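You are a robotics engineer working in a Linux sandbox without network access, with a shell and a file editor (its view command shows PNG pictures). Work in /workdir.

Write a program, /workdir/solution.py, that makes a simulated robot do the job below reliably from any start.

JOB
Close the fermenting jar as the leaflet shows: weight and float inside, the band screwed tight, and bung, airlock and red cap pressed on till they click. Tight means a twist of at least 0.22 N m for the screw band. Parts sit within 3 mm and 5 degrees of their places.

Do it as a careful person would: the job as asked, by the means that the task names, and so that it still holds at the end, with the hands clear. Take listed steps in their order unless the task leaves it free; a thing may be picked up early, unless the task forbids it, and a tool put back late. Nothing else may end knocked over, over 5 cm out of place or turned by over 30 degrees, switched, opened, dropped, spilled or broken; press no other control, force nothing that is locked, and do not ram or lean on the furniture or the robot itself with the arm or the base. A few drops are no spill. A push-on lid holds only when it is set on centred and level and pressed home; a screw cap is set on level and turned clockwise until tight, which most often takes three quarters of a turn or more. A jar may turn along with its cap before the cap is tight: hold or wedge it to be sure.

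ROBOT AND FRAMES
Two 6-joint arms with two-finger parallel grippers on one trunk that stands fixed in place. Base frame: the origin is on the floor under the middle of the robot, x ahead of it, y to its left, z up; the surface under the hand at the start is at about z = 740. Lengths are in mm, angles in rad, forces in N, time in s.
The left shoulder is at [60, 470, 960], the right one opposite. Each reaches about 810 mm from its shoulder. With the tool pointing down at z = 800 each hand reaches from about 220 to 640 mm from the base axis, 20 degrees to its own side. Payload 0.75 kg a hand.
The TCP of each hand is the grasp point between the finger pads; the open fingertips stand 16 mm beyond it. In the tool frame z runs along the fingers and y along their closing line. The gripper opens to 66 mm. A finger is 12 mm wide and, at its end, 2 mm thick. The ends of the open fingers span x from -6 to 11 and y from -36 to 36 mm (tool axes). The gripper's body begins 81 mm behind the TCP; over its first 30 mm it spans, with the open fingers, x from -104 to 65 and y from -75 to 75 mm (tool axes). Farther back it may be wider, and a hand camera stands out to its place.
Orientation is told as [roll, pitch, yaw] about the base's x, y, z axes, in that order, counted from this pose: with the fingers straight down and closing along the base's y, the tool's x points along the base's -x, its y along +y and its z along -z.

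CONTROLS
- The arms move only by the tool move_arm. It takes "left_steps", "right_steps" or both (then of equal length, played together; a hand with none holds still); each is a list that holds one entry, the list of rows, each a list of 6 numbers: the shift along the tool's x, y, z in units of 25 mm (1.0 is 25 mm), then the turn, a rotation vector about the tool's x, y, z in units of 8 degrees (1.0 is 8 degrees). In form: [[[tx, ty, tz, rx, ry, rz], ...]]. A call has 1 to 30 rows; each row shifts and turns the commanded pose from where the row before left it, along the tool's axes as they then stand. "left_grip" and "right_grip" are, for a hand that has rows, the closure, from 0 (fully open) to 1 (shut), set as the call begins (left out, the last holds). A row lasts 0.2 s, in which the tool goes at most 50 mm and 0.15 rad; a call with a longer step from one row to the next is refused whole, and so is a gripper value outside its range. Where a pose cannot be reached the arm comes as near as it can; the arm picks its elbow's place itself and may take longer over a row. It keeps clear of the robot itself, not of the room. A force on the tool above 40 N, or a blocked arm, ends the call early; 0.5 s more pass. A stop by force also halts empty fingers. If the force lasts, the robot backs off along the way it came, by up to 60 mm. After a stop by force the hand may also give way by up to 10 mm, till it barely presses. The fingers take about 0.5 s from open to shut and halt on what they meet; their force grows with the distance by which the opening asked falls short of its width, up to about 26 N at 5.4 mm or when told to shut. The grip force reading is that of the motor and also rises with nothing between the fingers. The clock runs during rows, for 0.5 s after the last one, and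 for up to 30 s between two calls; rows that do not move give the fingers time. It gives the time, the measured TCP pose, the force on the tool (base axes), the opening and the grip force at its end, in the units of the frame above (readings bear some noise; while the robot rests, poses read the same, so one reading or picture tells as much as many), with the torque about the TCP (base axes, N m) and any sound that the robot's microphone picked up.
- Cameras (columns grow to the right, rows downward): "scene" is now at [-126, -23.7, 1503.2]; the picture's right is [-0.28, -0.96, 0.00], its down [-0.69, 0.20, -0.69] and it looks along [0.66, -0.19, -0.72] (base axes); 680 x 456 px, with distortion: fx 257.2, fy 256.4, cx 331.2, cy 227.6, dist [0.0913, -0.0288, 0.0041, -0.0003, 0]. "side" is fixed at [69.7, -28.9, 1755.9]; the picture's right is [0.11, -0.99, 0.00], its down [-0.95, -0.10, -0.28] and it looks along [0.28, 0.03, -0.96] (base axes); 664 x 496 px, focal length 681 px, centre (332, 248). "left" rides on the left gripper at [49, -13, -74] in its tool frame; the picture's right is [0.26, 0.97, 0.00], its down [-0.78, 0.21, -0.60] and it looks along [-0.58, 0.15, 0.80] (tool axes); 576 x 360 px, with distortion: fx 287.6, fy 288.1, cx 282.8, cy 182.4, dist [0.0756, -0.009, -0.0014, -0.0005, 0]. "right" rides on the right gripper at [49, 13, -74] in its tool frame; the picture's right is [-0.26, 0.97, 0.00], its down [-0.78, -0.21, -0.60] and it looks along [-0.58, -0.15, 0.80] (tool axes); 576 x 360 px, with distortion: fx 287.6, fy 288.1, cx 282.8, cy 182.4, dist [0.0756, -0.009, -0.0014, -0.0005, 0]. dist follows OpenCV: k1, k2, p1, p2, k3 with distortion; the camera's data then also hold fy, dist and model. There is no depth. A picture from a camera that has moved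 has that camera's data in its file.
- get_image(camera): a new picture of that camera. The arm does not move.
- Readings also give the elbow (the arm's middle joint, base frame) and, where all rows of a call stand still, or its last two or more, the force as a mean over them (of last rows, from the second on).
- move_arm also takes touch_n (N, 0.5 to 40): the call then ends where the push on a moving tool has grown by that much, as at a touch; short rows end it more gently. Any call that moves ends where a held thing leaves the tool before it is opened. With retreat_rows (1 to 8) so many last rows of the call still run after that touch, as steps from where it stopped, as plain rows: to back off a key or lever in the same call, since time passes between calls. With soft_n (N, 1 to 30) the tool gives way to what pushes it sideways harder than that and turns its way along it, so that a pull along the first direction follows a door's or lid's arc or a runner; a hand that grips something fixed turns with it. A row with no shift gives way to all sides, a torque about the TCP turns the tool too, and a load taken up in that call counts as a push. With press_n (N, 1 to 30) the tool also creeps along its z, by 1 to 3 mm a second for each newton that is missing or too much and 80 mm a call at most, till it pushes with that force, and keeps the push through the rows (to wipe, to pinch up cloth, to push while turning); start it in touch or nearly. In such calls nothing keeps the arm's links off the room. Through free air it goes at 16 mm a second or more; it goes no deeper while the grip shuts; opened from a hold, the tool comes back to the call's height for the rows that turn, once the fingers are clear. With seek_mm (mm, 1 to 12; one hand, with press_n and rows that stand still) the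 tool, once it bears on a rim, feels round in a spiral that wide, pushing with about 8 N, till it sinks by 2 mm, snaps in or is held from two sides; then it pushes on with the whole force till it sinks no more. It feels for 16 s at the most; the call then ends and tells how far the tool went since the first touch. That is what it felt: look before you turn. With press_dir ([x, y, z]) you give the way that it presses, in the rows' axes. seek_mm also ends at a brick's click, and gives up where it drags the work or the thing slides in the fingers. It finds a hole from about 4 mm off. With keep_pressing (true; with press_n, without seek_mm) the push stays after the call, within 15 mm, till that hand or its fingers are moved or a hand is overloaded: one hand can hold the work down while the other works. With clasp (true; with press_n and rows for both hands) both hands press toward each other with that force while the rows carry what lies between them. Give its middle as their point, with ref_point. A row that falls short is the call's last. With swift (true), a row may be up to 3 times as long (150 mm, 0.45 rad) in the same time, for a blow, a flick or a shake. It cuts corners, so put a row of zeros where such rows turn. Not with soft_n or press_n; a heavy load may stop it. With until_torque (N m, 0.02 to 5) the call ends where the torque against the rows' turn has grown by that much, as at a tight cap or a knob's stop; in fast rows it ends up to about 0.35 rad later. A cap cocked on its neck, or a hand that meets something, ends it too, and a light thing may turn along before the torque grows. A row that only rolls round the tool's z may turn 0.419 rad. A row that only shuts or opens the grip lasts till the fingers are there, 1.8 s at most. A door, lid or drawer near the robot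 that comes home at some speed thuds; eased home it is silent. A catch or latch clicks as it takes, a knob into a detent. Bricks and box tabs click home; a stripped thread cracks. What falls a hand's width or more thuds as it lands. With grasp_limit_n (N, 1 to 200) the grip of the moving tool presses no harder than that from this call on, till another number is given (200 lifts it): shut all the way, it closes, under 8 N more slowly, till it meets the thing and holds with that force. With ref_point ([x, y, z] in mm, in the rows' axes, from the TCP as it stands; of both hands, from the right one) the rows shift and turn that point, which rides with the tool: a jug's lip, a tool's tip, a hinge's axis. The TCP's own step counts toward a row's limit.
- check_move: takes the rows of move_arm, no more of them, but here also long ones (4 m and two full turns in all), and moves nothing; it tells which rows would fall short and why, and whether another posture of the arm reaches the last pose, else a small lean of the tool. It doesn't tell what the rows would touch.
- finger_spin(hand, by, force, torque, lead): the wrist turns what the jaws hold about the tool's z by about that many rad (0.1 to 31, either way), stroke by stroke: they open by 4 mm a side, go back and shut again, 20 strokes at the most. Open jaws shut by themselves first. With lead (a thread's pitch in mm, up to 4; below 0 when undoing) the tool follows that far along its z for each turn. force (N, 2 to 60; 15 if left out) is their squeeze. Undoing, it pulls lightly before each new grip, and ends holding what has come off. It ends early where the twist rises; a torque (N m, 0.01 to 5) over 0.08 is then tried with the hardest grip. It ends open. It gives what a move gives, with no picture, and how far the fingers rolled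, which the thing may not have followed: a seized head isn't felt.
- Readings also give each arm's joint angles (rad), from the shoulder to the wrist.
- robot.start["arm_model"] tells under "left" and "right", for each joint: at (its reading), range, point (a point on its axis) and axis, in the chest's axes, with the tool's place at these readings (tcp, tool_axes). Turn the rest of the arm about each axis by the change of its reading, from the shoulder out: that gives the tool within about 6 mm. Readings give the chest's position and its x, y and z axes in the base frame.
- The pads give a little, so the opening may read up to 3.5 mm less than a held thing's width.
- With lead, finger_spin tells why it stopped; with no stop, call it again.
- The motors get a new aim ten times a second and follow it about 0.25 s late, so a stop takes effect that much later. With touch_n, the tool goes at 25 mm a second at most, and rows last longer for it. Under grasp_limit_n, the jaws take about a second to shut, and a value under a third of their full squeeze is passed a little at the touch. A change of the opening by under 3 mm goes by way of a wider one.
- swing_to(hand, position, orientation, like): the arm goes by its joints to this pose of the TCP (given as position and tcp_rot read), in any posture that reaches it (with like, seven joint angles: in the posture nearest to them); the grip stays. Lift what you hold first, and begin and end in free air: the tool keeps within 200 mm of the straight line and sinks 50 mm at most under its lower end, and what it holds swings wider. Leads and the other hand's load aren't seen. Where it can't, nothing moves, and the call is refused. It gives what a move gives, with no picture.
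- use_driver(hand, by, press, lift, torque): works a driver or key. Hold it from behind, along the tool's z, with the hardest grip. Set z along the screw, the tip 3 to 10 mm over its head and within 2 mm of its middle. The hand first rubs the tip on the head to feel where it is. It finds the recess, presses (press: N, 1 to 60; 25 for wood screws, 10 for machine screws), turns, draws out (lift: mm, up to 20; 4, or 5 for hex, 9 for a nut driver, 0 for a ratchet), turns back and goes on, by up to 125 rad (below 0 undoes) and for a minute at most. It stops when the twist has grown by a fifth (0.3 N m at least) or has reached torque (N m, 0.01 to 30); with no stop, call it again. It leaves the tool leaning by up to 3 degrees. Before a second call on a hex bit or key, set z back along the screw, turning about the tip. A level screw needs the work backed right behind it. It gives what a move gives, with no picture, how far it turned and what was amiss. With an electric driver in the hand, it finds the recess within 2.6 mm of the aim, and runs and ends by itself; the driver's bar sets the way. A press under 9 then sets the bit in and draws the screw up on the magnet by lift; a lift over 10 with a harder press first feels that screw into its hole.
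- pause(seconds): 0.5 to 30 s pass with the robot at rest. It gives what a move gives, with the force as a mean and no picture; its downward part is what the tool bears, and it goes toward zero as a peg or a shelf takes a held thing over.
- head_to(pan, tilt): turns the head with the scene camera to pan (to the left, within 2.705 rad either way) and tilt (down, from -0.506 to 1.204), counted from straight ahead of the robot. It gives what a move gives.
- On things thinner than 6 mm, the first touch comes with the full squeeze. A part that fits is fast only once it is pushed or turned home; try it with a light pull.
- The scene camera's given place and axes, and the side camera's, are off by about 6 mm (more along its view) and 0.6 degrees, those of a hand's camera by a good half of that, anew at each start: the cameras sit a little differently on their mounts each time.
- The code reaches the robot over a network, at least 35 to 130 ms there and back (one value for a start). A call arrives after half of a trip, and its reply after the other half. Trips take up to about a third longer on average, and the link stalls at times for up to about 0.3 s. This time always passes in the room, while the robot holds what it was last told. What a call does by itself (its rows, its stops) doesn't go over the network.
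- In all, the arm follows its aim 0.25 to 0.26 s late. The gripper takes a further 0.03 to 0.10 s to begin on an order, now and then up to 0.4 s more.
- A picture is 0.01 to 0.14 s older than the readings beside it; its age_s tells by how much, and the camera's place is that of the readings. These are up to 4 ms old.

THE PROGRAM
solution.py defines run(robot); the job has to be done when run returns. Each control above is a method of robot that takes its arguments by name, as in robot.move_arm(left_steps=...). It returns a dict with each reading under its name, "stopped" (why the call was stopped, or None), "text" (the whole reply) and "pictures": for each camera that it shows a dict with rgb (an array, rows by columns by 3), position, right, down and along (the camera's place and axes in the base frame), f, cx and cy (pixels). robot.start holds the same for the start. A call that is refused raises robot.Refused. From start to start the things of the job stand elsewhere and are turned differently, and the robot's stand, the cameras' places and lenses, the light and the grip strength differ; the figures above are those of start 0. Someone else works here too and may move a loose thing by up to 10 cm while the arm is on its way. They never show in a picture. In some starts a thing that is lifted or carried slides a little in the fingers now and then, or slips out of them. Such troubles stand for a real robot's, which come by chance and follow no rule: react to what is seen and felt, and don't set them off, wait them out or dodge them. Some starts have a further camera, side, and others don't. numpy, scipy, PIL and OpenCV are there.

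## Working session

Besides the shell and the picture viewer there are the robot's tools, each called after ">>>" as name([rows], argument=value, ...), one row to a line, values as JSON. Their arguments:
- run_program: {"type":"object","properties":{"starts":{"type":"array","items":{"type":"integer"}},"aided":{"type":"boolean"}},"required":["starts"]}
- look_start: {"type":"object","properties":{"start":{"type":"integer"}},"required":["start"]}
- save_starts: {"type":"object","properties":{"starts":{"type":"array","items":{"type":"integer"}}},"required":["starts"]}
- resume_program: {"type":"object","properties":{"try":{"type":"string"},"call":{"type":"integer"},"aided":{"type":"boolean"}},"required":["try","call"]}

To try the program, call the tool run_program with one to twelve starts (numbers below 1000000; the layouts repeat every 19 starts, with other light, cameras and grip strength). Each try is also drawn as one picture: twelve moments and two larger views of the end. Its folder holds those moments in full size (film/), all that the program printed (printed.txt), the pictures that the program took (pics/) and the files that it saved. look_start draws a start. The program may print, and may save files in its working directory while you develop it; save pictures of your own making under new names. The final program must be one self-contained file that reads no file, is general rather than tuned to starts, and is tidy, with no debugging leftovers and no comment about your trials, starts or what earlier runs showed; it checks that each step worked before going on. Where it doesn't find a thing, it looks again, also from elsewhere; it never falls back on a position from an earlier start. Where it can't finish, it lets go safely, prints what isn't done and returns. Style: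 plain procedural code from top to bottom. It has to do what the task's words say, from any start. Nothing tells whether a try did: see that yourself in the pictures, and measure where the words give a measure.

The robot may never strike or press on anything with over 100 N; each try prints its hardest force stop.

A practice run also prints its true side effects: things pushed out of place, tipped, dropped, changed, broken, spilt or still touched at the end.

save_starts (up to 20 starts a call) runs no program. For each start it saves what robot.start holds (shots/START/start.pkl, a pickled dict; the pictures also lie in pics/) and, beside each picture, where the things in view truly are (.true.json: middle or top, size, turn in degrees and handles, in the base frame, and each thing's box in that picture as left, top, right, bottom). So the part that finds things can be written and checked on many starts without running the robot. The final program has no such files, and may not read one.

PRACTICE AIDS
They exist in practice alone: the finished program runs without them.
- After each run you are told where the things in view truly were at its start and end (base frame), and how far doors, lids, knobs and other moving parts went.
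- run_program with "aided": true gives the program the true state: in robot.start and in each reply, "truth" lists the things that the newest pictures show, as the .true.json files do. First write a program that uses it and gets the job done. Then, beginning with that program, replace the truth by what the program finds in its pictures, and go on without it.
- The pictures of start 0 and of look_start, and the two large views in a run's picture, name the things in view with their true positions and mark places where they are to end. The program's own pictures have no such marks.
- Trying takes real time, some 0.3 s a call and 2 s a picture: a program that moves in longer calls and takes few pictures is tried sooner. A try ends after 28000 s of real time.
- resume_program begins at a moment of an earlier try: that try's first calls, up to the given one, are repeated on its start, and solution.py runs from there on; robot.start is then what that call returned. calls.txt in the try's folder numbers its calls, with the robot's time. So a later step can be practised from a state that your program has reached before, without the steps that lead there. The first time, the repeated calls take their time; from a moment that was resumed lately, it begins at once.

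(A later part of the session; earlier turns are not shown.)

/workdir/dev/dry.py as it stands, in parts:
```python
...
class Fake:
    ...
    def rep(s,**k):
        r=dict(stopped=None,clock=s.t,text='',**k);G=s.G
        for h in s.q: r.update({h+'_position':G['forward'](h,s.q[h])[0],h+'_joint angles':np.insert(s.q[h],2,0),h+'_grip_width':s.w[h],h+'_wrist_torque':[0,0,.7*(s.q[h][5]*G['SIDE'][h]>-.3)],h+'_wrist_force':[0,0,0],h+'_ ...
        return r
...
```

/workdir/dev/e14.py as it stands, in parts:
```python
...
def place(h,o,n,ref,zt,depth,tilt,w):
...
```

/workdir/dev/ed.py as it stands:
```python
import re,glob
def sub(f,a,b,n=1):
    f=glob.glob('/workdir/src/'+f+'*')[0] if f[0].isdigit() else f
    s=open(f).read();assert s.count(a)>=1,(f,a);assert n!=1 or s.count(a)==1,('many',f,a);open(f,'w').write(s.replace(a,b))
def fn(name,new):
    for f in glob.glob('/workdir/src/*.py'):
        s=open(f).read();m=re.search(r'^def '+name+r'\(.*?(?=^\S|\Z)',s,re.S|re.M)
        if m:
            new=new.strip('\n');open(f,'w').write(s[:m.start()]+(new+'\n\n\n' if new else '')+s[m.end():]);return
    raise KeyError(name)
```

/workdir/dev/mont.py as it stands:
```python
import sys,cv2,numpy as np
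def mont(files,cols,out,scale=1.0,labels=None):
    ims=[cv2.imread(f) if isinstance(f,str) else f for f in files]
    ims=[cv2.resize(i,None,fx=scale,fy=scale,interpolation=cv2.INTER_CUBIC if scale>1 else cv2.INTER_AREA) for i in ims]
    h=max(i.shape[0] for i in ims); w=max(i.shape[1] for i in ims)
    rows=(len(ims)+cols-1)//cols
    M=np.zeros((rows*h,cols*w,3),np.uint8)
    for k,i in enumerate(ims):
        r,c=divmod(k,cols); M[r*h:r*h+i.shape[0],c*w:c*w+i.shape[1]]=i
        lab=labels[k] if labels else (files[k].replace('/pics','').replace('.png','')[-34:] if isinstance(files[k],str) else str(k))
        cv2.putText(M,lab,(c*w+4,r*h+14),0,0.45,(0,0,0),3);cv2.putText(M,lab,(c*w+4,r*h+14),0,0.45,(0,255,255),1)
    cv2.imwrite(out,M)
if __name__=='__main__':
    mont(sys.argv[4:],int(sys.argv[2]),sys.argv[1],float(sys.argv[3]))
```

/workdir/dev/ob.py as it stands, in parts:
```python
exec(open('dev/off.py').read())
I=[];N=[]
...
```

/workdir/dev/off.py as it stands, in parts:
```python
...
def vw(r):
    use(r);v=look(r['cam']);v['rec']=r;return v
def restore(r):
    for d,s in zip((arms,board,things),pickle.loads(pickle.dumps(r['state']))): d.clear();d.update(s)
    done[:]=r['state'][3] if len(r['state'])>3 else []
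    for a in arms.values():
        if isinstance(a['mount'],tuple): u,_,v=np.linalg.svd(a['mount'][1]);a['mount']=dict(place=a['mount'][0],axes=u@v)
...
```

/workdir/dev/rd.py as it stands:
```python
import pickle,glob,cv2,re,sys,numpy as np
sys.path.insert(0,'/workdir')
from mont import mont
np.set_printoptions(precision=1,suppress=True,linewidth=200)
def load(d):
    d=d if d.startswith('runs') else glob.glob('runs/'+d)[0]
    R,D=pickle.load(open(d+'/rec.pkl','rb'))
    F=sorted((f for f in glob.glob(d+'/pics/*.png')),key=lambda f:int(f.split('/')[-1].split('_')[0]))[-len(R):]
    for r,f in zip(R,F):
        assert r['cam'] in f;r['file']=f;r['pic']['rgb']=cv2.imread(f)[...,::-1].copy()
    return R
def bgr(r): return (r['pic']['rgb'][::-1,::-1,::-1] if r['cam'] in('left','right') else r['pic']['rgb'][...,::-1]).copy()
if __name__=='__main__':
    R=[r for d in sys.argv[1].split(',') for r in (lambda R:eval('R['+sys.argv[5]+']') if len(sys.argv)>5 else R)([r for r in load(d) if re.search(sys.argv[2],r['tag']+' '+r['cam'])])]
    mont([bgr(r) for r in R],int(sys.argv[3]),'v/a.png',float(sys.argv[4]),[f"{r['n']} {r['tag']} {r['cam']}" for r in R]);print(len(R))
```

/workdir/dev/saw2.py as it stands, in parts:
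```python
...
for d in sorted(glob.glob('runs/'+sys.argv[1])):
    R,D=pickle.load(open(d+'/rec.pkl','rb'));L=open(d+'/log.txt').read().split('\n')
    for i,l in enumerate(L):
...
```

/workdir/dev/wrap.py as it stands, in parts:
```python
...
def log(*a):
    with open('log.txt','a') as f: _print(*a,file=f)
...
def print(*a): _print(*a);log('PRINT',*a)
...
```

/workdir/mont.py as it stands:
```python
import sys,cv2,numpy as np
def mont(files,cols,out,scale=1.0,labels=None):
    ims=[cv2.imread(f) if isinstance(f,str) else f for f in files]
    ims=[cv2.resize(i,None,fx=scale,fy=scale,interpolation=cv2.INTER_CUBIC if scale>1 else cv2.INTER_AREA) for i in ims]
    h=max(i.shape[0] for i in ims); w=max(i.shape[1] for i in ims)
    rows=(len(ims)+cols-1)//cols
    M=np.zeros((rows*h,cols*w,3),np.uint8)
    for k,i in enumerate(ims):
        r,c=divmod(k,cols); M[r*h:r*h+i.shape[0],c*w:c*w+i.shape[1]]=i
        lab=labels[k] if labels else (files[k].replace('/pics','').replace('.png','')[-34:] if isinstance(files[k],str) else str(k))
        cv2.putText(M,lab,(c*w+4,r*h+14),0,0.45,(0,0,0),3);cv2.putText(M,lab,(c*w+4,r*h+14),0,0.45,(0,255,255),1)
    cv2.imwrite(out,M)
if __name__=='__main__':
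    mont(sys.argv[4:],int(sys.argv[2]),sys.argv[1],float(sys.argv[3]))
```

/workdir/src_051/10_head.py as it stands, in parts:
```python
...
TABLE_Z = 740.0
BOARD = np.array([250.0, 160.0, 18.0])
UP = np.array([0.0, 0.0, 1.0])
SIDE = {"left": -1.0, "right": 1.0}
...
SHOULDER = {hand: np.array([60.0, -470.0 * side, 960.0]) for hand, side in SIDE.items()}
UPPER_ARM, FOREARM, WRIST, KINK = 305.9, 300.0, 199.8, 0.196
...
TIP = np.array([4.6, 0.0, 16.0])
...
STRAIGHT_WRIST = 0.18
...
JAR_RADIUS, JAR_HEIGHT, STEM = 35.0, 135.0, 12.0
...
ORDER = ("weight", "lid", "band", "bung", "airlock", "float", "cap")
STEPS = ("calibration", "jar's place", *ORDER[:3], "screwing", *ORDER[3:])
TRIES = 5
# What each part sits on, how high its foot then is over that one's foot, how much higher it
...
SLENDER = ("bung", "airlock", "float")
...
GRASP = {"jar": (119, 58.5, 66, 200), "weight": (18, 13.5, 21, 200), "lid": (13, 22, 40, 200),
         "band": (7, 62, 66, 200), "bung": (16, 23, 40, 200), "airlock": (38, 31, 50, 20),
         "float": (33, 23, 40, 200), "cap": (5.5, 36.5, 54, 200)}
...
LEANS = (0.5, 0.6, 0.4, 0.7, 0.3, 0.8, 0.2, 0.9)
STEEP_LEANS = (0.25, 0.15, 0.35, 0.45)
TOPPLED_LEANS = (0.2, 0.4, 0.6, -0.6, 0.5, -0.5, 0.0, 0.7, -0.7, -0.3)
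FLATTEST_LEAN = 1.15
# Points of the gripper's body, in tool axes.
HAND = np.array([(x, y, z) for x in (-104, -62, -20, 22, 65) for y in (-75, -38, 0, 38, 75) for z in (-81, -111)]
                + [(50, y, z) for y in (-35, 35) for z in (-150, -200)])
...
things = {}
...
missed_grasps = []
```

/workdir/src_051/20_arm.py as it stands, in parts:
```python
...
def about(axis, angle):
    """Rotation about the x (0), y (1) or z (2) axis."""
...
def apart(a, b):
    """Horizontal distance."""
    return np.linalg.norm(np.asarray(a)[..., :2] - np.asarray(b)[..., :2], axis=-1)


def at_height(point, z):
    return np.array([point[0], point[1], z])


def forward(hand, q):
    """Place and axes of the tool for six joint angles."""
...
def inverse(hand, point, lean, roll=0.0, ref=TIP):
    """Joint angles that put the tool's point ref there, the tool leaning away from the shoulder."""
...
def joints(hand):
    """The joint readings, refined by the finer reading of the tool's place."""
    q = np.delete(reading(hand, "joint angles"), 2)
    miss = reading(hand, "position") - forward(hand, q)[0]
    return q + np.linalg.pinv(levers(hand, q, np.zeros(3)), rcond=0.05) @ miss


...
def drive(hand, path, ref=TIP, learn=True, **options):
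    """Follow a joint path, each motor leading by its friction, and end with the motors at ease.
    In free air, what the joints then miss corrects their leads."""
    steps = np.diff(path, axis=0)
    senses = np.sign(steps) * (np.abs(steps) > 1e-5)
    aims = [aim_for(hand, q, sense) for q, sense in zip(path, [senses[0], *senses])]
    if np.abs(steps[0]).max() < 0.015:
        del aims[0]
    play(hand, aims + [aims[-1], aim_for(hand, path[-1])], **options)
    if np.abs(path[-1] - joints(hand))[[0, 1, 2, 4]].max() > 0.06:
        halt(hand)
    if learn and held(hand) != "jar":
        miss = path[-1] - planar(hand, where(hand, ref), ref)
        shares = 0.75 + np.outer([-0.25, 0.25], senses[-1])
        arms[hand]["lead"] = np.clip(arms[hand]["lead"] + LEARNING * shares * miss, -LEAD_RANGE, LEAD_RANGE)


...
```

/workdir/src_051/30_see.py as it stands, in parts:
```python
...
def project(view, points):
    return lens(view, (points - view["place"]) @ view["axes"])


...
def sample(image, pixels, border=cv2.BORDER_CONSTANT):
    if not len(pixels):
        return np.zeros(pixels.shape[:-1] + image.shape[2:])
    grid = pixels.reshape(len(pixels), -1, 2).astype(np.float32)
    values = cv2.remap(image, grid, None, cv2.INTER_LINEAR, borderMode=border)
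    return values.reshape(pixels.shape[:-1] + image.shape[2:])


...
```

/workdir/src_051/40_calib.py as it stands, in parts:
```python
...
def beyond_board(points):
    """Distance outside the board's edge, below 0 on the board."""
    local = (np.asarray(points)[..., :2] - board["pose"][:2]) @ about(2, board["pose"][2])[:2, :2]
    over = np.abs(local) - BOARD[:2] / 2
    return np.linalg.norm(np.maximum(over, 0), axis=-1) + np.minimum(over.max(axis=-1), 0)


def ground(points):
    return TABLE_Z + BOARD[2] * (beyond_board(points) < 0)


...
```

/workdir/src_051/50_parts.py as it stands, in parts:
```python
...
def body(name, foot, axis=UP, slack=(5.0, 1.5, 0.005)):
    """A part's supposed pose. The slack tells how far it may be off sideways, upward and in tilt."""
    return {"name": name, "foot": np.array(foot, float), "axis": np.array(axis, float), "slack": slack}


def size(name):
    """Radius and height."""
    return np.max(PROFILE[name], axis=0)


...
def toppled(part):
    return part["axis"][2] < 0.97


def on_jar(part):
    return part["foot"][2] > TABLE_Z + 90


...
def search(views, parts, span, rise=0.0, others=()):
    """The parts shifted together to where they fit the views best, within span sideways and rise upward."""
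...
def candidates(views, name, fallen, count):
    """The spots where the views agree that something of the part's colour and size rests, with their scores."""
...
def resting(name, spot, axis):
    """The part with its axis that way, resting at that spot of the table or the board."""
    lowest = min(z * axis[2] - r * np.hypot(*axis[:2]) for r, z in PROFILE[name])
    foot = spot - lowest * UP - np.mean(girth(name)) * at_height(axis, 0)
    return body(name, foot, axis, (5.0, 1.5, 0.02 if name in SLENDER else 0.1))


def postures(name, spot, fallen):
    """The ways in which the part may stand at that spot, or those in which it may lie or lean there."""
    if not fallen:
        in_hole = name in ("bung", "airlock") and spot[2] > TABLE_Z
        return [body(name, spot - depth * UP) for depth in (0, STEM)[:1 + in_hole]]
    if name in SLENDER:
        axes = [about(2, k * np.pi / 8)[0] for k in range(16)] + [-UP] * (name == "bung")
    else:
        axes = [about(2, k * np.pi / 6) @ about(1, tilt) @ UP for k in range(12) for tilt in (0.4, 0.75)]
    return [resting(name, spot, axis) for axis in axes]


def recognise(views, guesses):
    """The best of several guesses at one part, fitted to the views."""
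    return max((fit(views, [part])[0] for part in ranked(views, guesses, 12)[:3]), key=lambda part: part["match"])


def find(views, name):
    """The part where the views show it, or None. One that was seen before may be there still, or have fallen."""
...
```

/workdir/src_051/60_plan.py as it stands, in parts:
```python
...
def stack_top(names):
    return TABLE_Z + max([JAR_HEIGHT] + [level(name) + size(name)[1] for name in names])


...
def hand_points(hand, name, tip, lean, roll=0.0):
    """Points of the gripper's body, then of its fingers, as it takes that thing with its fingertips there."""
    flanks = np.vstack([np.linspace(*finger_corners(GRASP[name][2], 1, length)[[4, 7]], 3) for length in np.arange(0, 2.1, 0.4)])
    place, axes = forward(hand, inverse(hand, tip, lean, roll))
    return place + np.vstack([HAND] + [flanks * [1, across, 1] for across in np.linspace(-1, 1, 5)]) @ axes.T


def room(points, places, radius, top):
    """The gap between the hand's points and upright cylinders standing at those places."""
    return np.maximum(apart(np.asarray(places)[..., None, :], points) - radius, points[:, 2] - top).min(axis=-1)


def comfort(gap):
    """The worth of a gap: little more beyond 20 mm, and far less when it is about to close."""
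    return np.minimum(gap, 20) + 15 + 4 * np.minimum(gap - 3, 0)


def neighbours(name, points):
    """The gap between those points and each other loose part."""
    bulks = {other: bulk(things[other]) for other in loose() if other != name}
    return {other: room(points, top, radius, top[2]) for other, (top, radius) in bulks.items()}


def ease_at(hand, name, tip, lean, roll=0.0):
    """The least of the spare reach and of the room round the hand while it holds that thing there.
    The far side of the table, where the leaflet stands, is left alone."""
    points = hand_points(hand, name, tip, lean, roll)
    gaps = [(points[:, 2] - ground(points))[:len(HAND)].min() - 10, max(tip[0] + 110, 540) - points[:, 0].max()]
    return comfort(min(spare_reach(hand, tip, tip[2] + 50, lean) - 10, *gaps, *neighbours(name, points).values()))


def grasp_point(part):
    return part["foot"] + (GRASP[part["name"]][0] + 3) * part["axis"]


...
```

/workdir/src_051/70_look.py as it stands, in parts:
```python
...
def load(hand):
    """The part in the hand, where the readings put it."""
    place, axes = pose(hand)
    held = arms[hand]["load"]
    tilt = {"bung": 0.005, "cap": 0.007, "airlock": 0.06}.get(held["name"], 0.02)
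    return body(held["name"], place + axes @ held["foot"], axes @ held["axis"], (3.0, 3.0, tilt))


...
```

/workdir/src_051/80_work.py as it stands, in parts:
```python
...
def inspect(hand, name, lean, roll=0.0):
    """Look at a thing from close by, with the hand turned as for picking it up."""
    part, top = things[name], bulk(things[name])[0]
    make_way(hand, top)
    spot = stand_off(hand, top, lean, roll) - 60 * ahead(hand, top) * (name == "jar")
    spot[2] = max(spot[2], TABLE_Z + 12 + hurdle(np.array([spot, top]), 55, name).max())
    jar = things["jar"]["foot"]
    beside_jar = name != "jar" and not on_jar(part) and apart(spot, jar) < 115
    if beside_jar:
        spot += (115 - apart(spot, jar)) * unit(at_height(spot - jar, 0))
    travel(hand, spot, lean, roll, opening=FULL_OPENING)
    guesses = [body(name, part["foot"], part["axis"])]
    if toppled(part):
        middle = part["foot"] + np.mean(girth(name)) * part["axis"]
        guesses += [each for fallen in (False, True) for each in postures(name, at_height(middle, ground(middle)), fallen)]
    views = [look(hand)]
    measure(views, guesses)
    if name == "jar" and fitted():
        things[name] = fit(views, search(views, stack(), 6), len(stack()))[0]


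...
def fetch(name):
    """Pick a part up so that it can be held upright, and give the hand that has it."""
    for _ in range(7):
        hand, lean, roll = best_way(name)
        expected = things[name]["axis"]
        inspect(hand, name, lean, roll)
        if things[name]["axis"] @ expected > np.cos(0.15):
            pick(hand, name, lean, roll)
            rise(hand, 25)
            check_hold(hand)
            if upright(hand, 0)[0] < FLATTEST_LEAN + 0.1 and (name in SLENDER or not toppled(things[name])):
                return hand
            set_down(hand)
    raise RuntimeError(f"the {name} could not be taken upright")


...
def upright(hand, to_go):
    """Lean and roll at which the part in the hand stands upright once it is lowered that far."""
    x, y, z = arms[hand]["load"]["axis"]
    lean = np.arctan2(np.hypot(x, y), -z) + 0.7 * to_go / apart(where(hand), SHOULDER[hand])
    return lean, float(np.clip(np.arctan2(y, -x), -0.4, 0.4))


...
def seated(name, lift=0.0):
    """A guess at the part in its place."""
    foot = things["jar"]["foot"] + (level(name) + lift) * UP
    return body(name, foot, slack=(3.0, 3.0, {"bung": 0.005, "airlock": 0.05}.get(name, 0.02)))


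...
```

View /workdir/v/a.png

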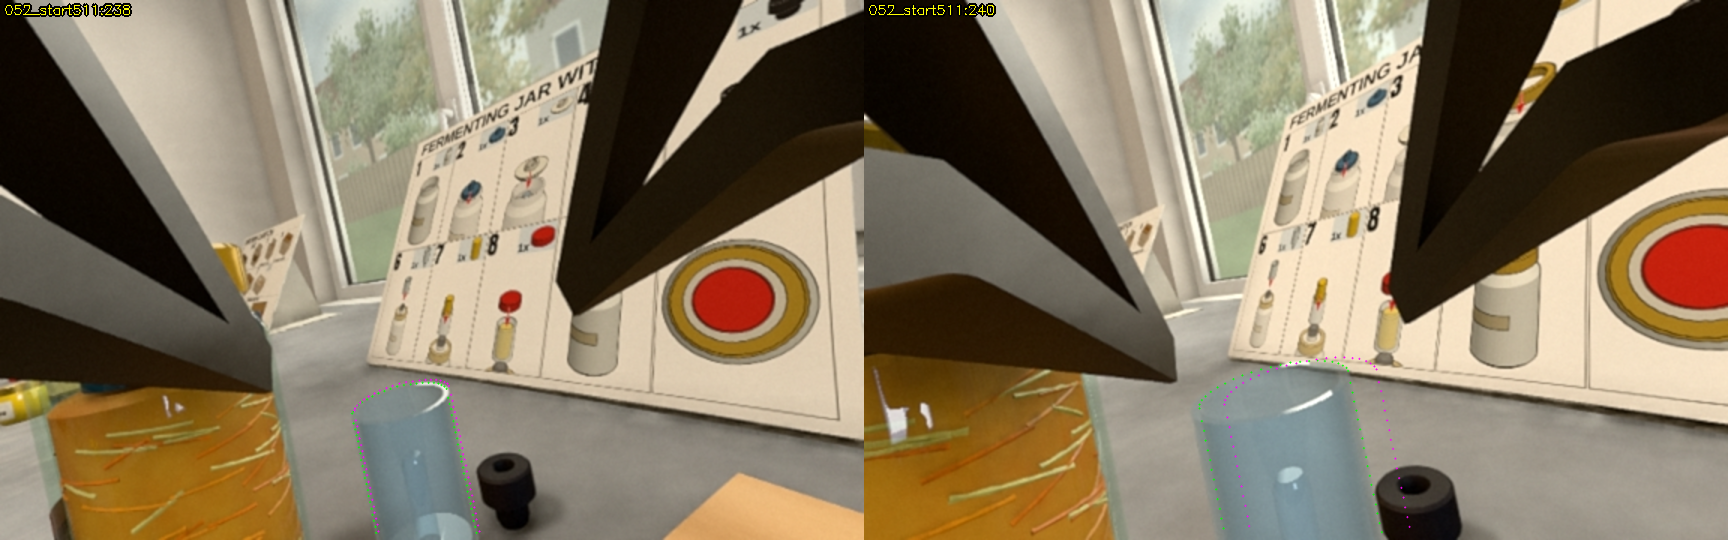

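```bash
cd /workdir && cat > dev/q4.py <<'E'
exec(open('dev/off.py').read())
V=lambda s:np.array(s.replace(',',' ').split(),float)
rows=[]
for d in sorted(sum([glob.glob('runs/'+g) for g in sys.argv[1:]],[])):
    try: R,D=pickle.load(open(d+'/rec.pkl','rb'))
    except: continue
    L=open(d+'/log.txt').read().split('\n');n=None
    for l in L:
        m=re.search(r'#(\d+) pick (\w+) (\w+)',l)
        if m: n,h,name=int(m[1]),m[2],m[3]
        m=re.search(r'again (\w+) \[(.*?)\]',l)
        if m:
            a=[r for r in R if r['n']<=n][-1];b=[r for r in R if r['n']>n][0]
            off=a['state'][0][h]['offset']
            rows.append((b['last'][h+'_joint angles'][5],a['last'][h+'_joint angles'][5],off[4],off[3],*V(m[2]),d[5:],name,h))
rows.sort()
for r in rows:
    if abs(r[0])<0.22 or abs(r[1])<0.15 or abs(r[5])>1.5: print('%.2f %.2f off4 %.3f off3 %.3f  %.1f %.1f %.1f %s %s %s'%r)
print(len(rows))
E
python3 dev/q4.py '050_*' '052_*'
```

```text
-0.22 -0.19 off4 0.011 off3 0.042  -0.6 0.0 -0.5 052_start513 cap right
-0.19 -0.18 off4 0.011 off3 -0.008  0.1 -0.3 0.1 050_start303 cap right
-0.19 -0.18 off4 0.011 off3 -0.008  -0.4 -0.2 -0.0 052_start512 cap right
-0.19 -0.18 off4 0.011 off3 -0.008  -0.2 -0.0 -0.1 050_start246 cap right
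-0.18 -0.17 off4 -0.018 off3 -0.026  0.1 -0.0 -0.5 052_start518 cap right
-0.18 -0.18 off4 0.006 off3 -0.002  -0.2 -0.2 -0.1 052_start522 cap right
-0.18 -0.13 off4 0.026 off3 -0.037  0.1 0.0 -0.6 052_start519 bung right
-0.18 -0.18 off4 -0.020 off3 -0.028  -0.7 0.0 -0.2 050_start214 cap right
-0.17 -0.21 off4 0.009 off3 0.042  -0.7 0.2 0.1 050_start304 cap right
-0.15 -0.11 off4 0.009 off3 0.042  -0.1 0.3 0.1 050_start304 bung right
-0.15 -0.11 off4 0.011 off3 0.042  -0.2 0.5 -0.1 052_start513 bung right
-0.14 -0.20 off4 -0.046 off3 -0.023  -1.1 -0.2 0.0 052_start520 airlock right
-0.14 -0.08 off4 0.026 off3 -0.037  -0.6 0.4 -0.3 052_start519 cap right
-0.11 -0.15 off4 -0.012 off3 -0.009  -2.6 -0.2 0.5 050_start214 airlock left
-0.10 -0.05 off4 -0.028 off3 0.069  -0.6 1.2 0.6 050_start308 cap right
-0.10 -0.05 off4 -0.028 off3 0.067  0.0 1.1 0.5 052_start517 cap right
-0.09 -0.01 off4 -0.028 off3 0.067  0.5 0.3 0.1 052_start517 float right
-0.09 -0.03 off4 -0.028 off3 0.069  -0.1 0.1 0.4 050_start308 float right
-0.08 0.01 off4 -0.015 off3 0.033  0.6 -1.2 0.2 050_start239 float right
-0.07 -0.10 off4 -0.044 off3 -0.012  0.5 6.6 0.5 052_start511 airlock right
-0.02 -0.02 off4 -0.010 off3 -0.035  -1.4 -0.4 0.5 052_start521 airlock right
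-0.01 -0.02 off4 -0.026 off3 -0.017  -1.1 -0.2 0.3 052_start515 airlock left
-0.01 -0.08 off4 -0.044 off3 -0.012  3.1 5.3 -0.1 052_start511 airlock right
-0.01 -0.01 off4 -0.023 off3 -0.018  -0.7 0.6 0.3 050_start306 airlock left
0.00 -0.09 off4 -0.046 off3 -0.012  1.1 2.9 -1.0 050_start207 airlock right
0.09 0.20 off4 0.015 off3 -0.093  -0.6 1.0 -0.1 050_start301 airlock right
0.10 0.09 off4 0.011 off3 -0.008  -0.1 0.2 -0.0 052_start512 float right
0.10 0.08 off4 0.011 off3 -0.008  -0.5 -0.1 -0.2 050_start246 float right
0.10 0.08 off4 -0.018 off3 -0.026  0.2 0.2 -0.4 052_start518 bung right
0.16 0.09 off4 -0.044 off3 -0.011  0.9 0.7 -0.5 050_start302 bung right
0.16 0.14 off4 0.011 off3 0.042  0.2 0.2 -0.1 052_start513 lid right
0.18 0.15 off4 -0.006 off3 -0.006  -0.1 0.2 -0.3 050_start306 lid right
0.18 0.14 off4 0.009 off3 0.042  0.1 0.4 -0.4 050_start304 lid right
0.20 0.19 off4 0.026 off3 -0.037  0.1 -0.3 -0.3 052_start519 lid right
0.20 0.17 off4 -0.009 off3 -0.007  0.2 0.2 -0.3 052_start515 lid right
0.20 0.21 off4 -0.018 off3 -0.026  -0.9 -0.2 0.1 052_start518 float right
0.21 0.21 off4 -0.018 off3 -0.026  0.1 -0.4 -0.1 052_start518 band right
0.21 0.21 off4 0.006 off3 -0.002  0.1 -0.1 0.1 052_start522 float right
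0.21 0.32 off4 0.006 off3 -0.002  -0.5 -0.2 0.3 052_start522 bung right
0.21 0.23 off4 0.011 off3 0.042  -0.2 0.2 -0.3 052_start513 float right
0.22 0.20 off4 0.011 off3 -0.008  0.2 0.0 0.2 052_start512 band right
171
```

```bash
cd /workdir && cat dev/pl.py; cat dev/dry.py | head -60
```

```text
# planner on all layouts: python3 dev/pl.py [srcdir]
import sys,glob,json,time,numpy as np
exec(open('dev/dry.py').read().split("STUB=")[0])
for f in sorted(glob.glob((sys.argv[1] if len(sys.argv)>1 else 'src')+'/*.py')): exec(compile(open(f).read(),f,'exec'))
for h in SIDE: arms[h]=dict(mount=dict(place=np.array([49,0,-74.])))
for s in range(19):
    T=layout(s);done.clear();board['pose']=np.array([*T['board']['centre'][:2],np.radians(T['board']['yaw'])])
    for n in PROFILE: things[n]=body(n,[*T[n]['centre'][:2],T[n]['foot_top_z'][0]])
    t=time.time();p,h,l=best_place();b=p[0] if p else things['jar']['foot'];p=at_height(p[1],740) if p else b;o=f"{s} {things['jar']['foot'][:2].astype(int)}~{apart(b,(p+things['jar']['foot'])/2):.0f}>{p[:2].astype(int)}{h and h[0]}{l} ";things['jar']['foot']=p
    for n in ORDER:
        h,l,r=best_way(n);o+=f"{n[:2]} {h[0]}{l}"
        if 'neighbours' in globals():
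            P=hand_points(h,n,grasp_point(things[n]),l,r);g=neighbours(n,P);g['jar']=room(P,p,35,stack_top(fitted()));g['reach']=spare_reach(h,things[n]['foot'],grasp_point(things[n])[2]+50,l);k=min(g,key=g.get)
            if g[k]<15: o+=f"({k[:2]}{g[k]:.0f})"
            if in_the_way(n): o+='BLOCK'
            if apart(stand_off(h,things[n]['foot'],l),p)<115: o+='J%.0f'%apart(stand_off(h,things[n]['foot'],l),p)
        o+=' ';done.append(n)
    print(o,'%.1fs'%(time.time()-t))
# python3 dev/dry.py S... : dry run of solution.py (with the dev wrapper) on an ideal robot with stubbed vision
import sys,os,glob,json,pickle,traceback,numpy as np
def layout(s):
    T={}
    for f in glob.glob(f'/workdir/shots/{s}/pics/*.true.json')+glob.glob(f'/workdir/shots/{s}/*.true.json'):
        j=json.load(open(f));j=j['things'] if isinstance(j,dict) else j
        for t in j:
            if t['name'].split()[0] in('fermenting','pickling','airlock','screw','rubber'): T[t['name'].split()[-1]]=t
    return T
STUB='''
look=lambda h:{"hand":h,"place":np.zeros(3),"drift":np.zeros(3)}
search=lambda v,p,*a,**k:[dict(x,score=x["axis"]@(things[x["name"]]["axis"] if not any(held(h) for h in SIDE) else UP)) for x in p]
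fit=lambda v,p,*a,**k:[dict(x,match=1) for x in p]
def get_bearings():
    board['pose']=np.array([*T['board']['centre'][:2],np.radians(T['board']['yaw'])])
    for n in PROFILE: things[n]=body(n,[*T[n]['centre'][:2],T[n]['foot_top_z'][0]])
    if 'lost' in globals(): lost.clear()
    exec(os.environ.get('SETUP',''))
def find(views,name,*a,**k): return things[name]
_lo=lower
def lower(h,t,ref=TIP,**k): return _lo(h,t,ref,**k)+4*(ref is ON_AXIS)
'''
class Fake:
    class Refused(Exception): pass
    def __init__(s,G,st):
        s.G=G;s.q={h:G['inverse'](h,G['park_place'](h),.2) for h in G['SIDE']};s.w={h:66. for h in s.q};s.n=0;s.t=0;s.start=s.rep(pictures=st['pictures']);s.snapped=set()
    def rep(s,**k):
        r=dict(stopped=None,clock=s.t,text='',**k);G=s.G
        for h in s.q: r.update({h+'_position':G['forward'](h,s.q[h])[0],h+'_joint angles':np.insert(s.q[h],2,0),h+'_grip_width':s.w[h],h+'_wrist_torque':[0,0,.7*(s.q[h][5]*G['SIDE'][h]>-.3)],h+'_wrist_force':[0,0,0],h+'_finger_force':0})
        return r
    def head_to(s,**k): return s.rep()
    def pause(s,**k): return s.rep()
    def swing_to(s,hand,like,**k): a=np.delete(like,2);s.q[hand]=2*a-s.G['aim_for'](hand,a);return s.rep()
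    def move_arm(s,**k):
        G=s.G;s.n+=1;h='left' if 'left_steps' in k else 'right';a=G['arms'][h]['aim'];q=a.copy()
        for _ in range(3): q=q+a-G['aim_for'](h,q)
        s.q[h]=q;s.t+=.6+.2*len(k[h+'_steps'][0]);assert np.isfinite(k[h+'_steps']).all()
        st=[f.name for f in traceback.extract_stack()]
        if h+'_grip' in k:
            s.w[h]=66*(1-k[h+'_grip'])
            if s.w[h]==0:
                f=sys._getframe()
                for _ in range(20):
                    if 'name' in f.f_locals and f.f_locals['name'] in G['GRASP']: s.w[h]=G['GRASP'][f.f_locals['name']][1];break
                    f=f.f_back or f
        return s.rep(heard='snap' if ('press_bung' in st and 'lower' in st) or ('press_top' in st and not {'move','nudge'}&set(st)) else None)
src=open('/workdir/solution.py').read();os.makedirs('/tmp/dry',exist_ok=True);os.chdir('/tmp/dry')
a,m,b=src.partition('# ======================= dev wrapper')
for s in map(int,sys.argv[1:]):
    if os.path.exists('log.txt'): os.remove('log.txt')
    G=dict(T=layout(s),os=os);exec(compile(a,'solution.py','exec'),G);exec(STUB,G);exec(m+b,G)
    r=Fake(G,pickle.load(open(f'/workdir/shots/{s}/start.pkl','rb')));G['run'](r);print(s,G['done'][-1:],r.n,int(r.t))
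    if m:
        L=open('log.txt').read()
        if 'Traceback' in L: print(L[L.index('Traceback'):][-1200:])
```

```bash
cd /workdir && python3 - <<'E'
exec(open('dev/ed.py').read())
fn('spare_reach','''def wrist_place(hand, places, z, lean):
    """How far out from the shoulder and how far over it the wrist is, with the fingertips there."""
    length = WRIST + TIP[2]
    return apart(places, SHOULDER[hand]) - length * np.sin(lean), z + length * np.cos(lean) - SHOULDER[hand][2]


def spare_reach(hand, places, z, lean):
    """How far the arm is from being too straight or too folded with its fingertips there."""
    span = np.hypot(*wrist_place(hand, places, z, lean))
    return np.minimum(590 - span, span - 175)


def wrist_cost(hand, places, z, lean):
    """The drawback of a wrist that is nearly straight with the fingertips there."""
    out, over = wrist_place(hand, places, z, lean)
    half_bend = np.arccos(np.minimum(np.hypot(out, over) / (UPPER_ARM + FOREARM), 1))
    return np.clip(200 * (STRAIGHT_WRIST - np.abs(np.pi - lean - np.arctan2(out, over) - half_bend)), 0, 22)
''')
sub('60','''    return comfort(min(spare_reach(hand, tip, tip[2] + 50, lean) - 10, *gaps, *neighbours(name, points).values()))
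''','''    gaps += [spare_reach(hand, tip, tip[2] + 50, lean) - 10, *neighbours(name, points).values()]
    return comfort(min(gaps)) - wrist_cost(hand, tip, tip[2] + 15, lean)
''')
fn('ways','''def grasps(hand, part):
    """The tool's lean and roll for each way to take the part, the best first, and the lean that then holds it upright.
    The last ways for a standing part are from straight above, where the fingers can be turned into a gap."""
    name, found = part["name"], []
    for lean in TOPPLED_LEANS if toppled(part) else STEEP_LEANS if name == "weight" else LEANS:
        x, y, z = part["axis"] @ forward(hand, inverse(hand, grasp_point(part), lean))[1]
        found.append((lean, float(np.clip(np.arctan2(-y, -x), -2.9, 2.9)), np.arctan2(np.hypot(x, y), -z)))
    return found + [(0.0, roll, LEANS[0]) for roll in PLUMB_ROLLS if name != "airlock" and not toppled(part)]


def ways(part, places):
    """How easily each hand, lean and roll brings the part to a jar at each of those places.
    A toppled part that the hand could not hold upright must be laid down anew, and even that has a limit."""
    name, tip, ease = part["name"], grasp_point(part), {}
    top = stack_top(ORDER[:ORDER.index(name)])
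    for hand in SIDE:
        for rank, (lean, roll, erect) in enumerate(grasps(hand, part)):
            over_jar = hand, places, top + GRASP[name][0] + 20, min(erect, FLATTEST_LEAN)
            gap = room(hand_points(hand, name, tip, lean, roll), places, JAR_RADIUS, top) - 5 + 99 * on_jar(part)
            at_jar = comfort(np.minimum(spare_reach(*over_jar) - 10, gap)) - wrist_cost(*over_jar)
            cost = (1.5 * min(rank, 9) + 30 * abs(np.sin(lean) * np.sin(roll)) + 35 * (erect > FLATTEST_LEAN)
                    + 200 * (erect > 2.5) + 8 * missed_grasps.count((name, hand, lean)))
            ease[hand, lean, roll] = np.minimum(ease_at(hand, name, tip, lean, roll), at_jar) - cost
    return ease
''')
sub('10','''FLATTEST_LEAN = 1.15
''','''FLATTEST_LEAN = 1.15
PLUMB_ROLLS = (0.0, 0.4, -0.4, 0.8, -0.8, 1.2, -1.2, 1.6, -1.6)
''')
sub('10','TRIES = 5','TRIES = 8')
sub('80','''            if upright(hand, 0)[0] < FLATTEST_LEAN + 0.1 and (name in SLENDER or not toppled(things[name])):
''','''            if lean != 0 and upright(hand, 0)[0] < FLATTEST_LEAN + 0.1 and (name in SLENDER or not toppled(things[name])):
''')
sub('20','''    if np.abs(path[-1] - joints(hand))[[0, 1, 2, 4]].max() > 0.06:''','''    if learn and np.abs(path[-1] - joints(hand))[[0, 1, 2, 4]].max() > 0.06:''')
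E
sed -i 's|o+=f"{n\[:2\]} {h\[0\]}{l}"|o+=f"{n[:2]} {h[0]}{l}"+(f"R{r:.1f}" if abs(r)>.1 else "")+("W%.2f"%w if abs(w:=inverse(h,grasp_point(things[n])+15*UP,l)[4])<.13 else "")|' dev/pl.py; timeout 560 python3 dev/pl.py 2>&1 | tail -25
```

```text
0 [335 107]~0>[308  84]l0.5 we r0.35 li r0.5 ba l0.5(fl12) bu r0.5 ai l0.5 fl r0.5 ca r0.6  1.7s
1 [531 176]~30>[316 164]l0.5 we l0.25 li l0.5 ba l0.5(fl11) bu r0.7 ai l0.5 fl l0.5 ca l0.8  1.8s
2 [481  71]~0>[412  68]l0.5 we l0.25 li r0.5 ba r0.0R-1.6 bu r0.6 ai l0.5 fl l0.5 ca r0.6  1.5s
3 [375 161]~0>[340 108]l0.5 we l0.35 li r0.5 ba r0.0R-1.6 bu l0.5 ai r0.6 fl l0.7 ca r0.6  1.7s
4 [337  65]~0>[337  65]NoneNone we r0.0 li r0.4 ba r0.4 bu r0.5 ai r0.6 fl r0.0 ca r0.0  1.5s
5 [434 244]~30>[332  68]l0.5 we r0.35 li r0.5 ba r0.0R-1.6 bu r0.8 ai l0.5(ja14) fl r0.5 ca r0.6  1.7s
6 [432  89]~0>[372  60]l0.5 we r0.35 li r0.5 ba r0.0R0.4 bu r0.5 ai r0.5 fl l0.7 ca r0.0  2.0s
7 [467 195]~0>[332 188]l0.5 we l0.0 li l0.3 ba l0.4 bu l0.5 ai r0.9 fl l0.5 ca l0.6  1.6s
8 [403 103]~0>[403 103]NoneNone we l0.25 li r0.6 ba l0.5 bu r0.6 ai r0.8 fl l0.5 ca l0.8  1.5s
9 [357  11]~0>[364  36]l0.5 we r0.25 li r0.5 ba r0.4(fl11) bu r0.4(fl12) ai r0.6 fl r0.5 ca r0.6  1.6s
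10 [479 200]~0>[364 108]l0.5 we l0.0R0.4 li r0.6 ba l0.5(fl12) bu l0.7 ai r0.6 fl l0.5 ca r0.7  1.9s
11 [396 228]~0>[324 100]l0.5 we l0.45 li r0.5 ba r0.4(fl14) bu r0.5 ai r0.5 fl l0.7 ca r0.6  1.9s
12 [440  88]~0>[404  60]l0.5 we l0.25 li r0.5 ba r0.4(fl11) bu r0.5 ai r0.7 fl l0.6 ca r0.6  1.6s
13 [395 173]~0>[324 124]l0.5 we l0.15 li l0.5 ba r0.5(fl13) bu l0.5 ai r0.6 fl l0.5 ca r0.7  1.6s
14 [377  96]~0>[340 108]l0.5 we l0.45 li r0.5 ba r0.0R-1.6 bu r0.5 ai r0.6 fl r0.7 ca r0.6  1.5s
15 [415 115]~0>[388  84]l0.5 we l0.25 li r0.5 ba r0.0 bu l0.6 ai r0.6 fl l0.5 ca r0.6  1.6s
16 [495  36]~30>[420  84]l0.5 we l0.25 li r0.6 ba l0.5(fl12) bu r0.6 ai r0.6 fl l0.5 ca r0.7  1.8s
17 [408 171]~0>[428 204]l0.5 we l0.25 li l0.5(ai14) ba l0.7(fl9) bu l0.0R1.6(ai7) ai l0.5 fl l0.5 ca l0.8  1.6s
18 [534 166]~30>[412  60]l0.5 we r0.45 li r0.5 ba r0.5(fl15) bu l0.8J107 ai r0.6 fl r0.8 ca r0.6  1.6s
```

```bash
cd /workdir && python3 - <<'E'
exec(open('dev/ed.py').read())
sub('60','''            cost = (1.5 * min(rank, 9) + 30 * abs(np.sin(lean) * np.sin(roll)) + 35 * (erect > FLATTEST_LEAN)
                    + 200 * (erect > 2.5) + 8 * missed_grasps.count((name, hand, lean)))
''','''            cost = (1.5 * min(rank, 8) + 30 * abs(np.sin(lean) * np.sin(roll)) + 8 * missed_grasps.count((name, hand, lean))
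                    + max(15 * (lean == 0), 35 * (erect > FLATTEST_LEAN), 235 * (erect > 2.5)))
''')
E
sed -i "s|        o+=' ';done.append(n)|        e=max(ways(things[n],p).values());o+='<%.0f> '%e if e<15 else ' ';done.append(n)|" dev/pl.py; timeout 560 python3 dev/pl.py 2>&1 | tail -25
```

```text
0 [335 107]~0>[308  84]l0.5 we r0.35 li r0.5 ba l0.5(fl12) bu r0.5 ai l0.5 fl r0.5 ca r0.6  1.4s
1 [531 176]~30>[316 164]l0.5 we l0.25 li l0.5 ba l0.5(fl11) bu r0.7 ai l0.5 fl l0.5 ca l0.8  1.6s
2 [481  71]~0>[428  76]l0.5 we l0.25 li r0.6 ba r0.5(fl6) bu r0.6 ai l0.5 fl l0.5 ca r0.7  1.4s
3 [375 161]~0>[348  92]l0.5 we l0.35 li r0.5 ba r0.4(fl9) bu l0.5 ai r0.6 fl l0.7 ca r0.6  1.6s
4 [337  65]~0>[308  52]l0.5 we r0.25 li r0.4 ba r0.4 bu r0.5 ai r0.5 fl r0.4 ca r0.3  1.5s
5 [434 244]~30>[332  68]l0.5 we r0.35 li r0.5 ba r0.3(fl12) bu r0.8 ai l0.5(ja14) fl r0.5 ca r0.6  1.6s
6 [432  89]~0>[396  68]l0.5 we l0.45 li r0.5 ba r0.4(fl8) bu r0.5 ai r0.7 fl l0.7 ca r0.5W-0.12  1.6s
7 [467 195]~0>[332 188]l0.5 we l0.15 li l0.3 ba l0.4 bu l0.5 ai r0.9 fl l0.5 ca l0.6  1.5s
8 [403 103]~0>[403 103]NoneNone we l0.25 li r0.6 ba l0.5 bu r0.6 ai r0.8 fl l0.5 ca l0.8  1.5s
9 [357  11]~0>[364  36]l0.5 we r0.25 li r0.5 ba r0.4(fl11) bu r0.4(fl12) ai r0.6 fl r0.5 ca r0.6  1.5s
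10 [479 200]~0>[388  92]l0.5 we l0.25 li r0.6 ba l0.5(fl12) bu r0.5(ai12) ai r0.6 fl l0.5 ca r0.7  1.8s
11 [396 228]~0>[324 100]l0.5 we l0.45 li r0.5 ba r0.4(fl14) bu r0.5 ai r0.5 fl l0.7 ca r0.6  1.7s
12 [440  88]~0>[404  60]l0.5 we l0.25 li r0.5 ba r0.4(fl11) bu r0.5 ai r0.7 fl l0.6 ca r0.6  1.5s
13 [395 173]~0>[324 124]l0.5 we l0.15 li l0.5 ba r0.5(fl13) bu l0.5 ai r0.6 fl l0.5 ca r0.7  1.6s
14 [377  96]~0>[332 100]l0.5 we l0.45 li r0.5 ba r0.4(fl9) bu r0.5 ai r0.5 fl r0.7 ca r0.6  1.6s
15 [415 115]~0>[396  84]l0.5 we l0.25 li r0.5 ba l0.6(fl6) bu l0.6 ai r0.6 fl l0.5 ca r0.6  1.5s
16 [495  36]~30>[420  84]l0.5 we l0.25 li r0.6 ba l0.5(fl12) bu r0.6 ai r0.6 fl l0.5 ca r0.7  1.7s
17 [408 171]~0>[428 204]l0.5 we l0.25 li l0.5(ai14) ba l0.7(fl9) bu l0.0R1.6(ai7)<-5> ai l0.5 fl l0.5 ca l0.8  1.5s
18 [534 166]~30>[412  60]l0.5 we r0.45 li r0.5 ba r0.5(fl15) bu l0.8J107 ai r0.6 fl r0.8 ca r0.6  1.7s
```

```bash
cd /workdir && python3 dev/rd.py 052_start511 'survey' 2 1.0 0:4
```

```text
4
```

View /workdir/v/a.png

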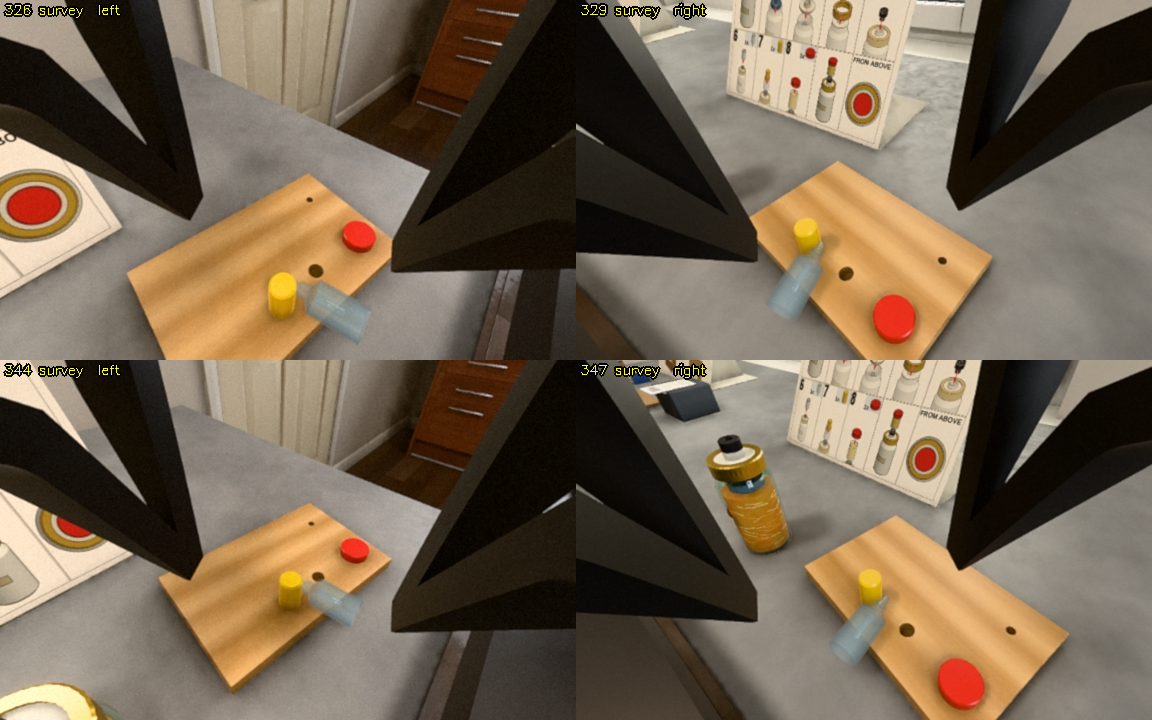

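```bash
cd /workdir && python3 - <<'E'
exec(open('dev/ed.py').read())
fn('postures','''def postures(name, place, fallen):
    """The ways in which the part may stand at that place, or those in which it may lie or lean there.
    Near the board's edge it may be on the board or on the table."""
    levels = [TABLE_Z] * int(beyond_board(place) > -5) + [TABLE_Z + BOARD[2]] * int(beyond_board(place) < 15)
    if not fallen:
        in_hole = [TABLE_Z + BOARD[2] - STEM] * int(name in ("bung", "airlock") and beyond_board(place) < 0)
        return [body(name, at_height(place, z)) for z in levels + in_hole]
    if name in SLENDER:
        axes = [about(2, k * np.pi / 8)[0] for k in range(16)] + [-UP] * (name == "bung")
    else:
        axes = [about(2, k * np.pi / 6) @ about(1, tilt) @ UP for k in range(12) for tilt in (0.4, 0.75)]
    return [resting(name, at_height(place, z), axis) for z in levels for axis in axes]
''')
sub('80','''postures(name, at_height(middle, ground(middle)), fallen)]''','''postures(name, middle, fallen)]''')
E
cat > dev/fa.py <<'E'
# re-find a part in all survey pairs: fa.py name globs...
exec(open('dev/off.py').read())
name=sys.argv[1]
for d in sorted(sum([glob.glob('runs/'+g) for g in sys.argv[2:]],[])):
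    if 'take_stock' not in open(d+'/log.txt').read(): continue
    R=[r for r in load_run(d) if r['tag'].startswith('survey')][:8]
    for a,b in zip(R[::2],R[1::2]):
        restore(a)
        if name in done: continue
        t=time.time();V=[vw(a),vw(b)];p=find(V,name);T=b['truth'][name];c=np.array(T['centre'])
        vis=[int(sample(v['free'],project(v,c[None]))[0]>.5) for v in V]
        print(d[5:],a['n'],vis,'t%d'%T['tilt'],p and '%s m %.2f c %.2f tilt %.0f'%(p['foot']+size(name)[1]/2*p['axis']-c,p['match'],p['colour'],np.degrees(np.arccos(p['axis'][2]))),'%.0fs'%(time.time()-t),flush=True)
E
timeout 570 python3 dev/fa.py airlock '052_*' '050_*' '048_*' '047_*'
```

```text
047_start214 50 [0, 0] t90 None 0s
047_start214 56 [0, 0] t90 None 0s
047_start214 62 [0, 1] t90 [ 3.   2.7 -0.9] m 0.70 c 0.15 tilt 90 0s
047_start214 68 [0, 1] t90 None 0s
047_start216 35 [0, 0] t0 None 1s
047_start219 114 [1, 1] t0 [-117.6  474.6  -21.6] m 0.51 c 0.35 tilt 90 1s
047_start219 120 [1, 1] t0 [-90.  483.3 -21.8] m 0.51 c 0.46 tilt 90 1s
047_start221 228 [1, 1] t0 [ 2.1  2.6 -1.1] m 0.71 c 0.25 tilt 0 1s
047_start226 281 [0, 0] t0 None 1s
048_start207 309 [1, 1] t90 [ 2.9  4.  -1.4] m 0.60 c 0.24 tilt 91 1s
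048_start214 73 [0, 1] t0 [ 28.4  48.6 -20.7] m 0.69 c 0.24 tilt 89 2s
048_start214 79 [0, 1] t0 [ 41.8  54.9 -21.8] m 0.62 c 0.24 tilt 90 2s
048_start214 85 [1, 1] t0 [ 4.1  1.5 -0.4] m 0.66 c 0.24 tilt 0 2s
048_start214 91 [0, 0] t0 [-141.  -230.3    0.3] m 0.41 c 0.32 tilt 0 1s
048_start229 134 [1, 1] t0 [ 0.7 -3.1 -0.8] m 0.61 c 0.24 tilt 0 1s
048_start239 67 [1, 1] t0 [ 7.2 -1.4 -0.7] m 0.66 c 0.28 tilt 0 2s
048_start241 252 [0, 0] t0 None 0s
048_start246 49 [1, 1] t0 [ 1.2 -7.1  0.2] m 0.65 c 0.25 tilt 0 1s
048_start246 55 [1, 1] t0 [ 2.8 -6.7 -0.3] m 0.72 c 0.25 tilt 0 1s
050_start214 35 [1, 1] t0 [ 4.1 -0.1  0.8] m 0.63 c 0.24 tilt 0 1s
050_start307 35 [1, 1] t0 [ 54.3 -51.1 -22. ] m 0.75 c 0.19 tilt 90 1s
052_start511 326 [1, 1] t92 [ 3.5  3.  -1.1] m 0.80 c 0.33 tilt 91 1s
052_start511 344 [1, 1] t90 [ 4.2  4.7 -1.3] m 0.80 c 0.35 tilt 90 2s
052_start511 355 [0, 0] t90 None 1s
052_start511 361 [0, 0] t90 None 0s
```

```bash
cd /workdir && python3 - <<'E'
exec(open('dev/ed.py').read())
fn('find','''def find(views, name):
    """The part where the views show it, or None. One that was seen before may be there still, or have fallen;
    most likely it stands near its last place."""
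    found, last = [], things.get(name)
    if last:
        found.append(dict(recognise(views, [last, seated(name)] if on_jar(last) else [last]), colour=0.2))
    for fallen in (False, True) if last and name != "jar" else (False,):
        found += [dict(recognise(views, postures(name, spot, fallen)), colour=colour)
                  for spot, colour in candidates(views, name, fallen, 5 - 2 * fallen)]
    found = [part for part in found if part["match"] + min(part["colour"], 0.28)
             > (0.58 if name == "airlock" else 0.83) + 0.2 * (name == "airlock" and toppled(part))]
    return max(found, default=None, key=lambda part: part["match"] + part["colour"] - 0.2 * toppled(part)
               - apart(part["foot"], (last or part)["foot"]) / 1000)
''')
E
timeout 570 python3 dev/fa.py airlock '052_*' '050_*' '048_*' '047_*' | awk '{$3=$3};1' | grep -v "\[0, 0\].*None"; for n in bung float; do echo $n; timeout 250 python3 dev/fa.py $n '052_*' '050_*' '048_*' '047_*' | python3 -c "
import sys,re,numpy as np
n=0
for l in sys.stdin:
    m=re.findall(r'\[(.*?)\]',l)
    if len(m)==1 and m[0]=='0, 0': continue
    if len(m)==2 and np.linalg.norm(np.array(m[1].split(),float))<12: n+=1;continue
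    print(l.strip())
print(n,'good')"; done
```

```text
047_start214 62 [0, 1] t90 [ 3. 2.7 -0.9] m 0.70 c 0.15 tilt 90 0s
047_start214 68 [0, 1] t90 None 0s
047_start219 114 [1, 1] t0 [ 6.4 4.1 -0.9] m 0.59 c 0.20 tilt 0 1s
047_start219 120 [1, 1] t0 [ 5.9 3.4 -0.2] m 0.49 c 0.20 tilt 0 1s
047_start221 228 [1, 1] t0 [ 2.1 2.6 -1.1] m 0.71 c 0.25 tilt 0 1s
048_start207 309 [1, 1] t90 [ 2.9 4. -1.4] m 0.60 c 0.24 tilt 91 1s
048_start214 73 [0, 1] t0 [ 4.6 5.8 -1.3] m 0.59 c 0.20 tilt 0 2s
048_start214 79 [0, 1] t0 [ 3.4 4.9 -1.3] m 0.63 c 0.20 tilt 0 2s
048_start214 85 [1, 1] t0 [ 4.1 1.5 -0.4] m 0.66 c 0.24 tilt 0 2s
048_start214 91 [0, 0] t0 [-141. -230.3 0.3] m 0.41 c 0.32 tilt 0 1s
048_start229 134 [1, 1] t0 [ 0.7 -3.1 -0.8] m 0.61 c 0.24 tilt 0 1s
048_start239 67 [1, 1] t0 [ 7.2 -1.4 -0.7] m 0.66 c 0.28 tilt 0 2s
048_start246 49 [1, 1] t0 [ 1.2 -7.1 0.2] m 0.65 c 0.25 tilt 0 1s
048_start246 55 [1, 1] t0 [ 2.8 -6.7 -0.3] m 0.72 c 0.25 tilt 0 1s
050_start214 35 [1, 1] t0 [ 4.1 -0.1 0.8] m 0.63 c 0.24 tilt 0 2s
050_start307 35 [1, 1] t0 [ 3.8 -5.9 -1.3] m 0.61 c 0.20 tilt 0 1s
052_start511 326 [1, 1] t92 [ 3.5 3. -1.1] m 0.80 c 0.33 tilt 91 2s
052_start511 344 [1, 1] t90 [ 4.2 4.7 -1.3] m 0.80 c 0.35 tilt 90 2s
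bung
047_start214 68 [0, 0] t0 [386.5 110.2  -0.4] m 0.66 c 0.24 tilt 90 1s
16 good
float
050_start214 35 [0, 0] t0 [339.  137.5 -27.4] m 0.66 c 0.26 tilt 90 1s
052_start511 355 [0, 0] t0 [328.4 310.8 -27.2] m 0.55 c 0.30 tilt 90 1s
052_start511 361 [0, 0] t0 [333.5 130.6 -27.1] m 0.64 c 0.32 tilt 90 1s
16 good
```

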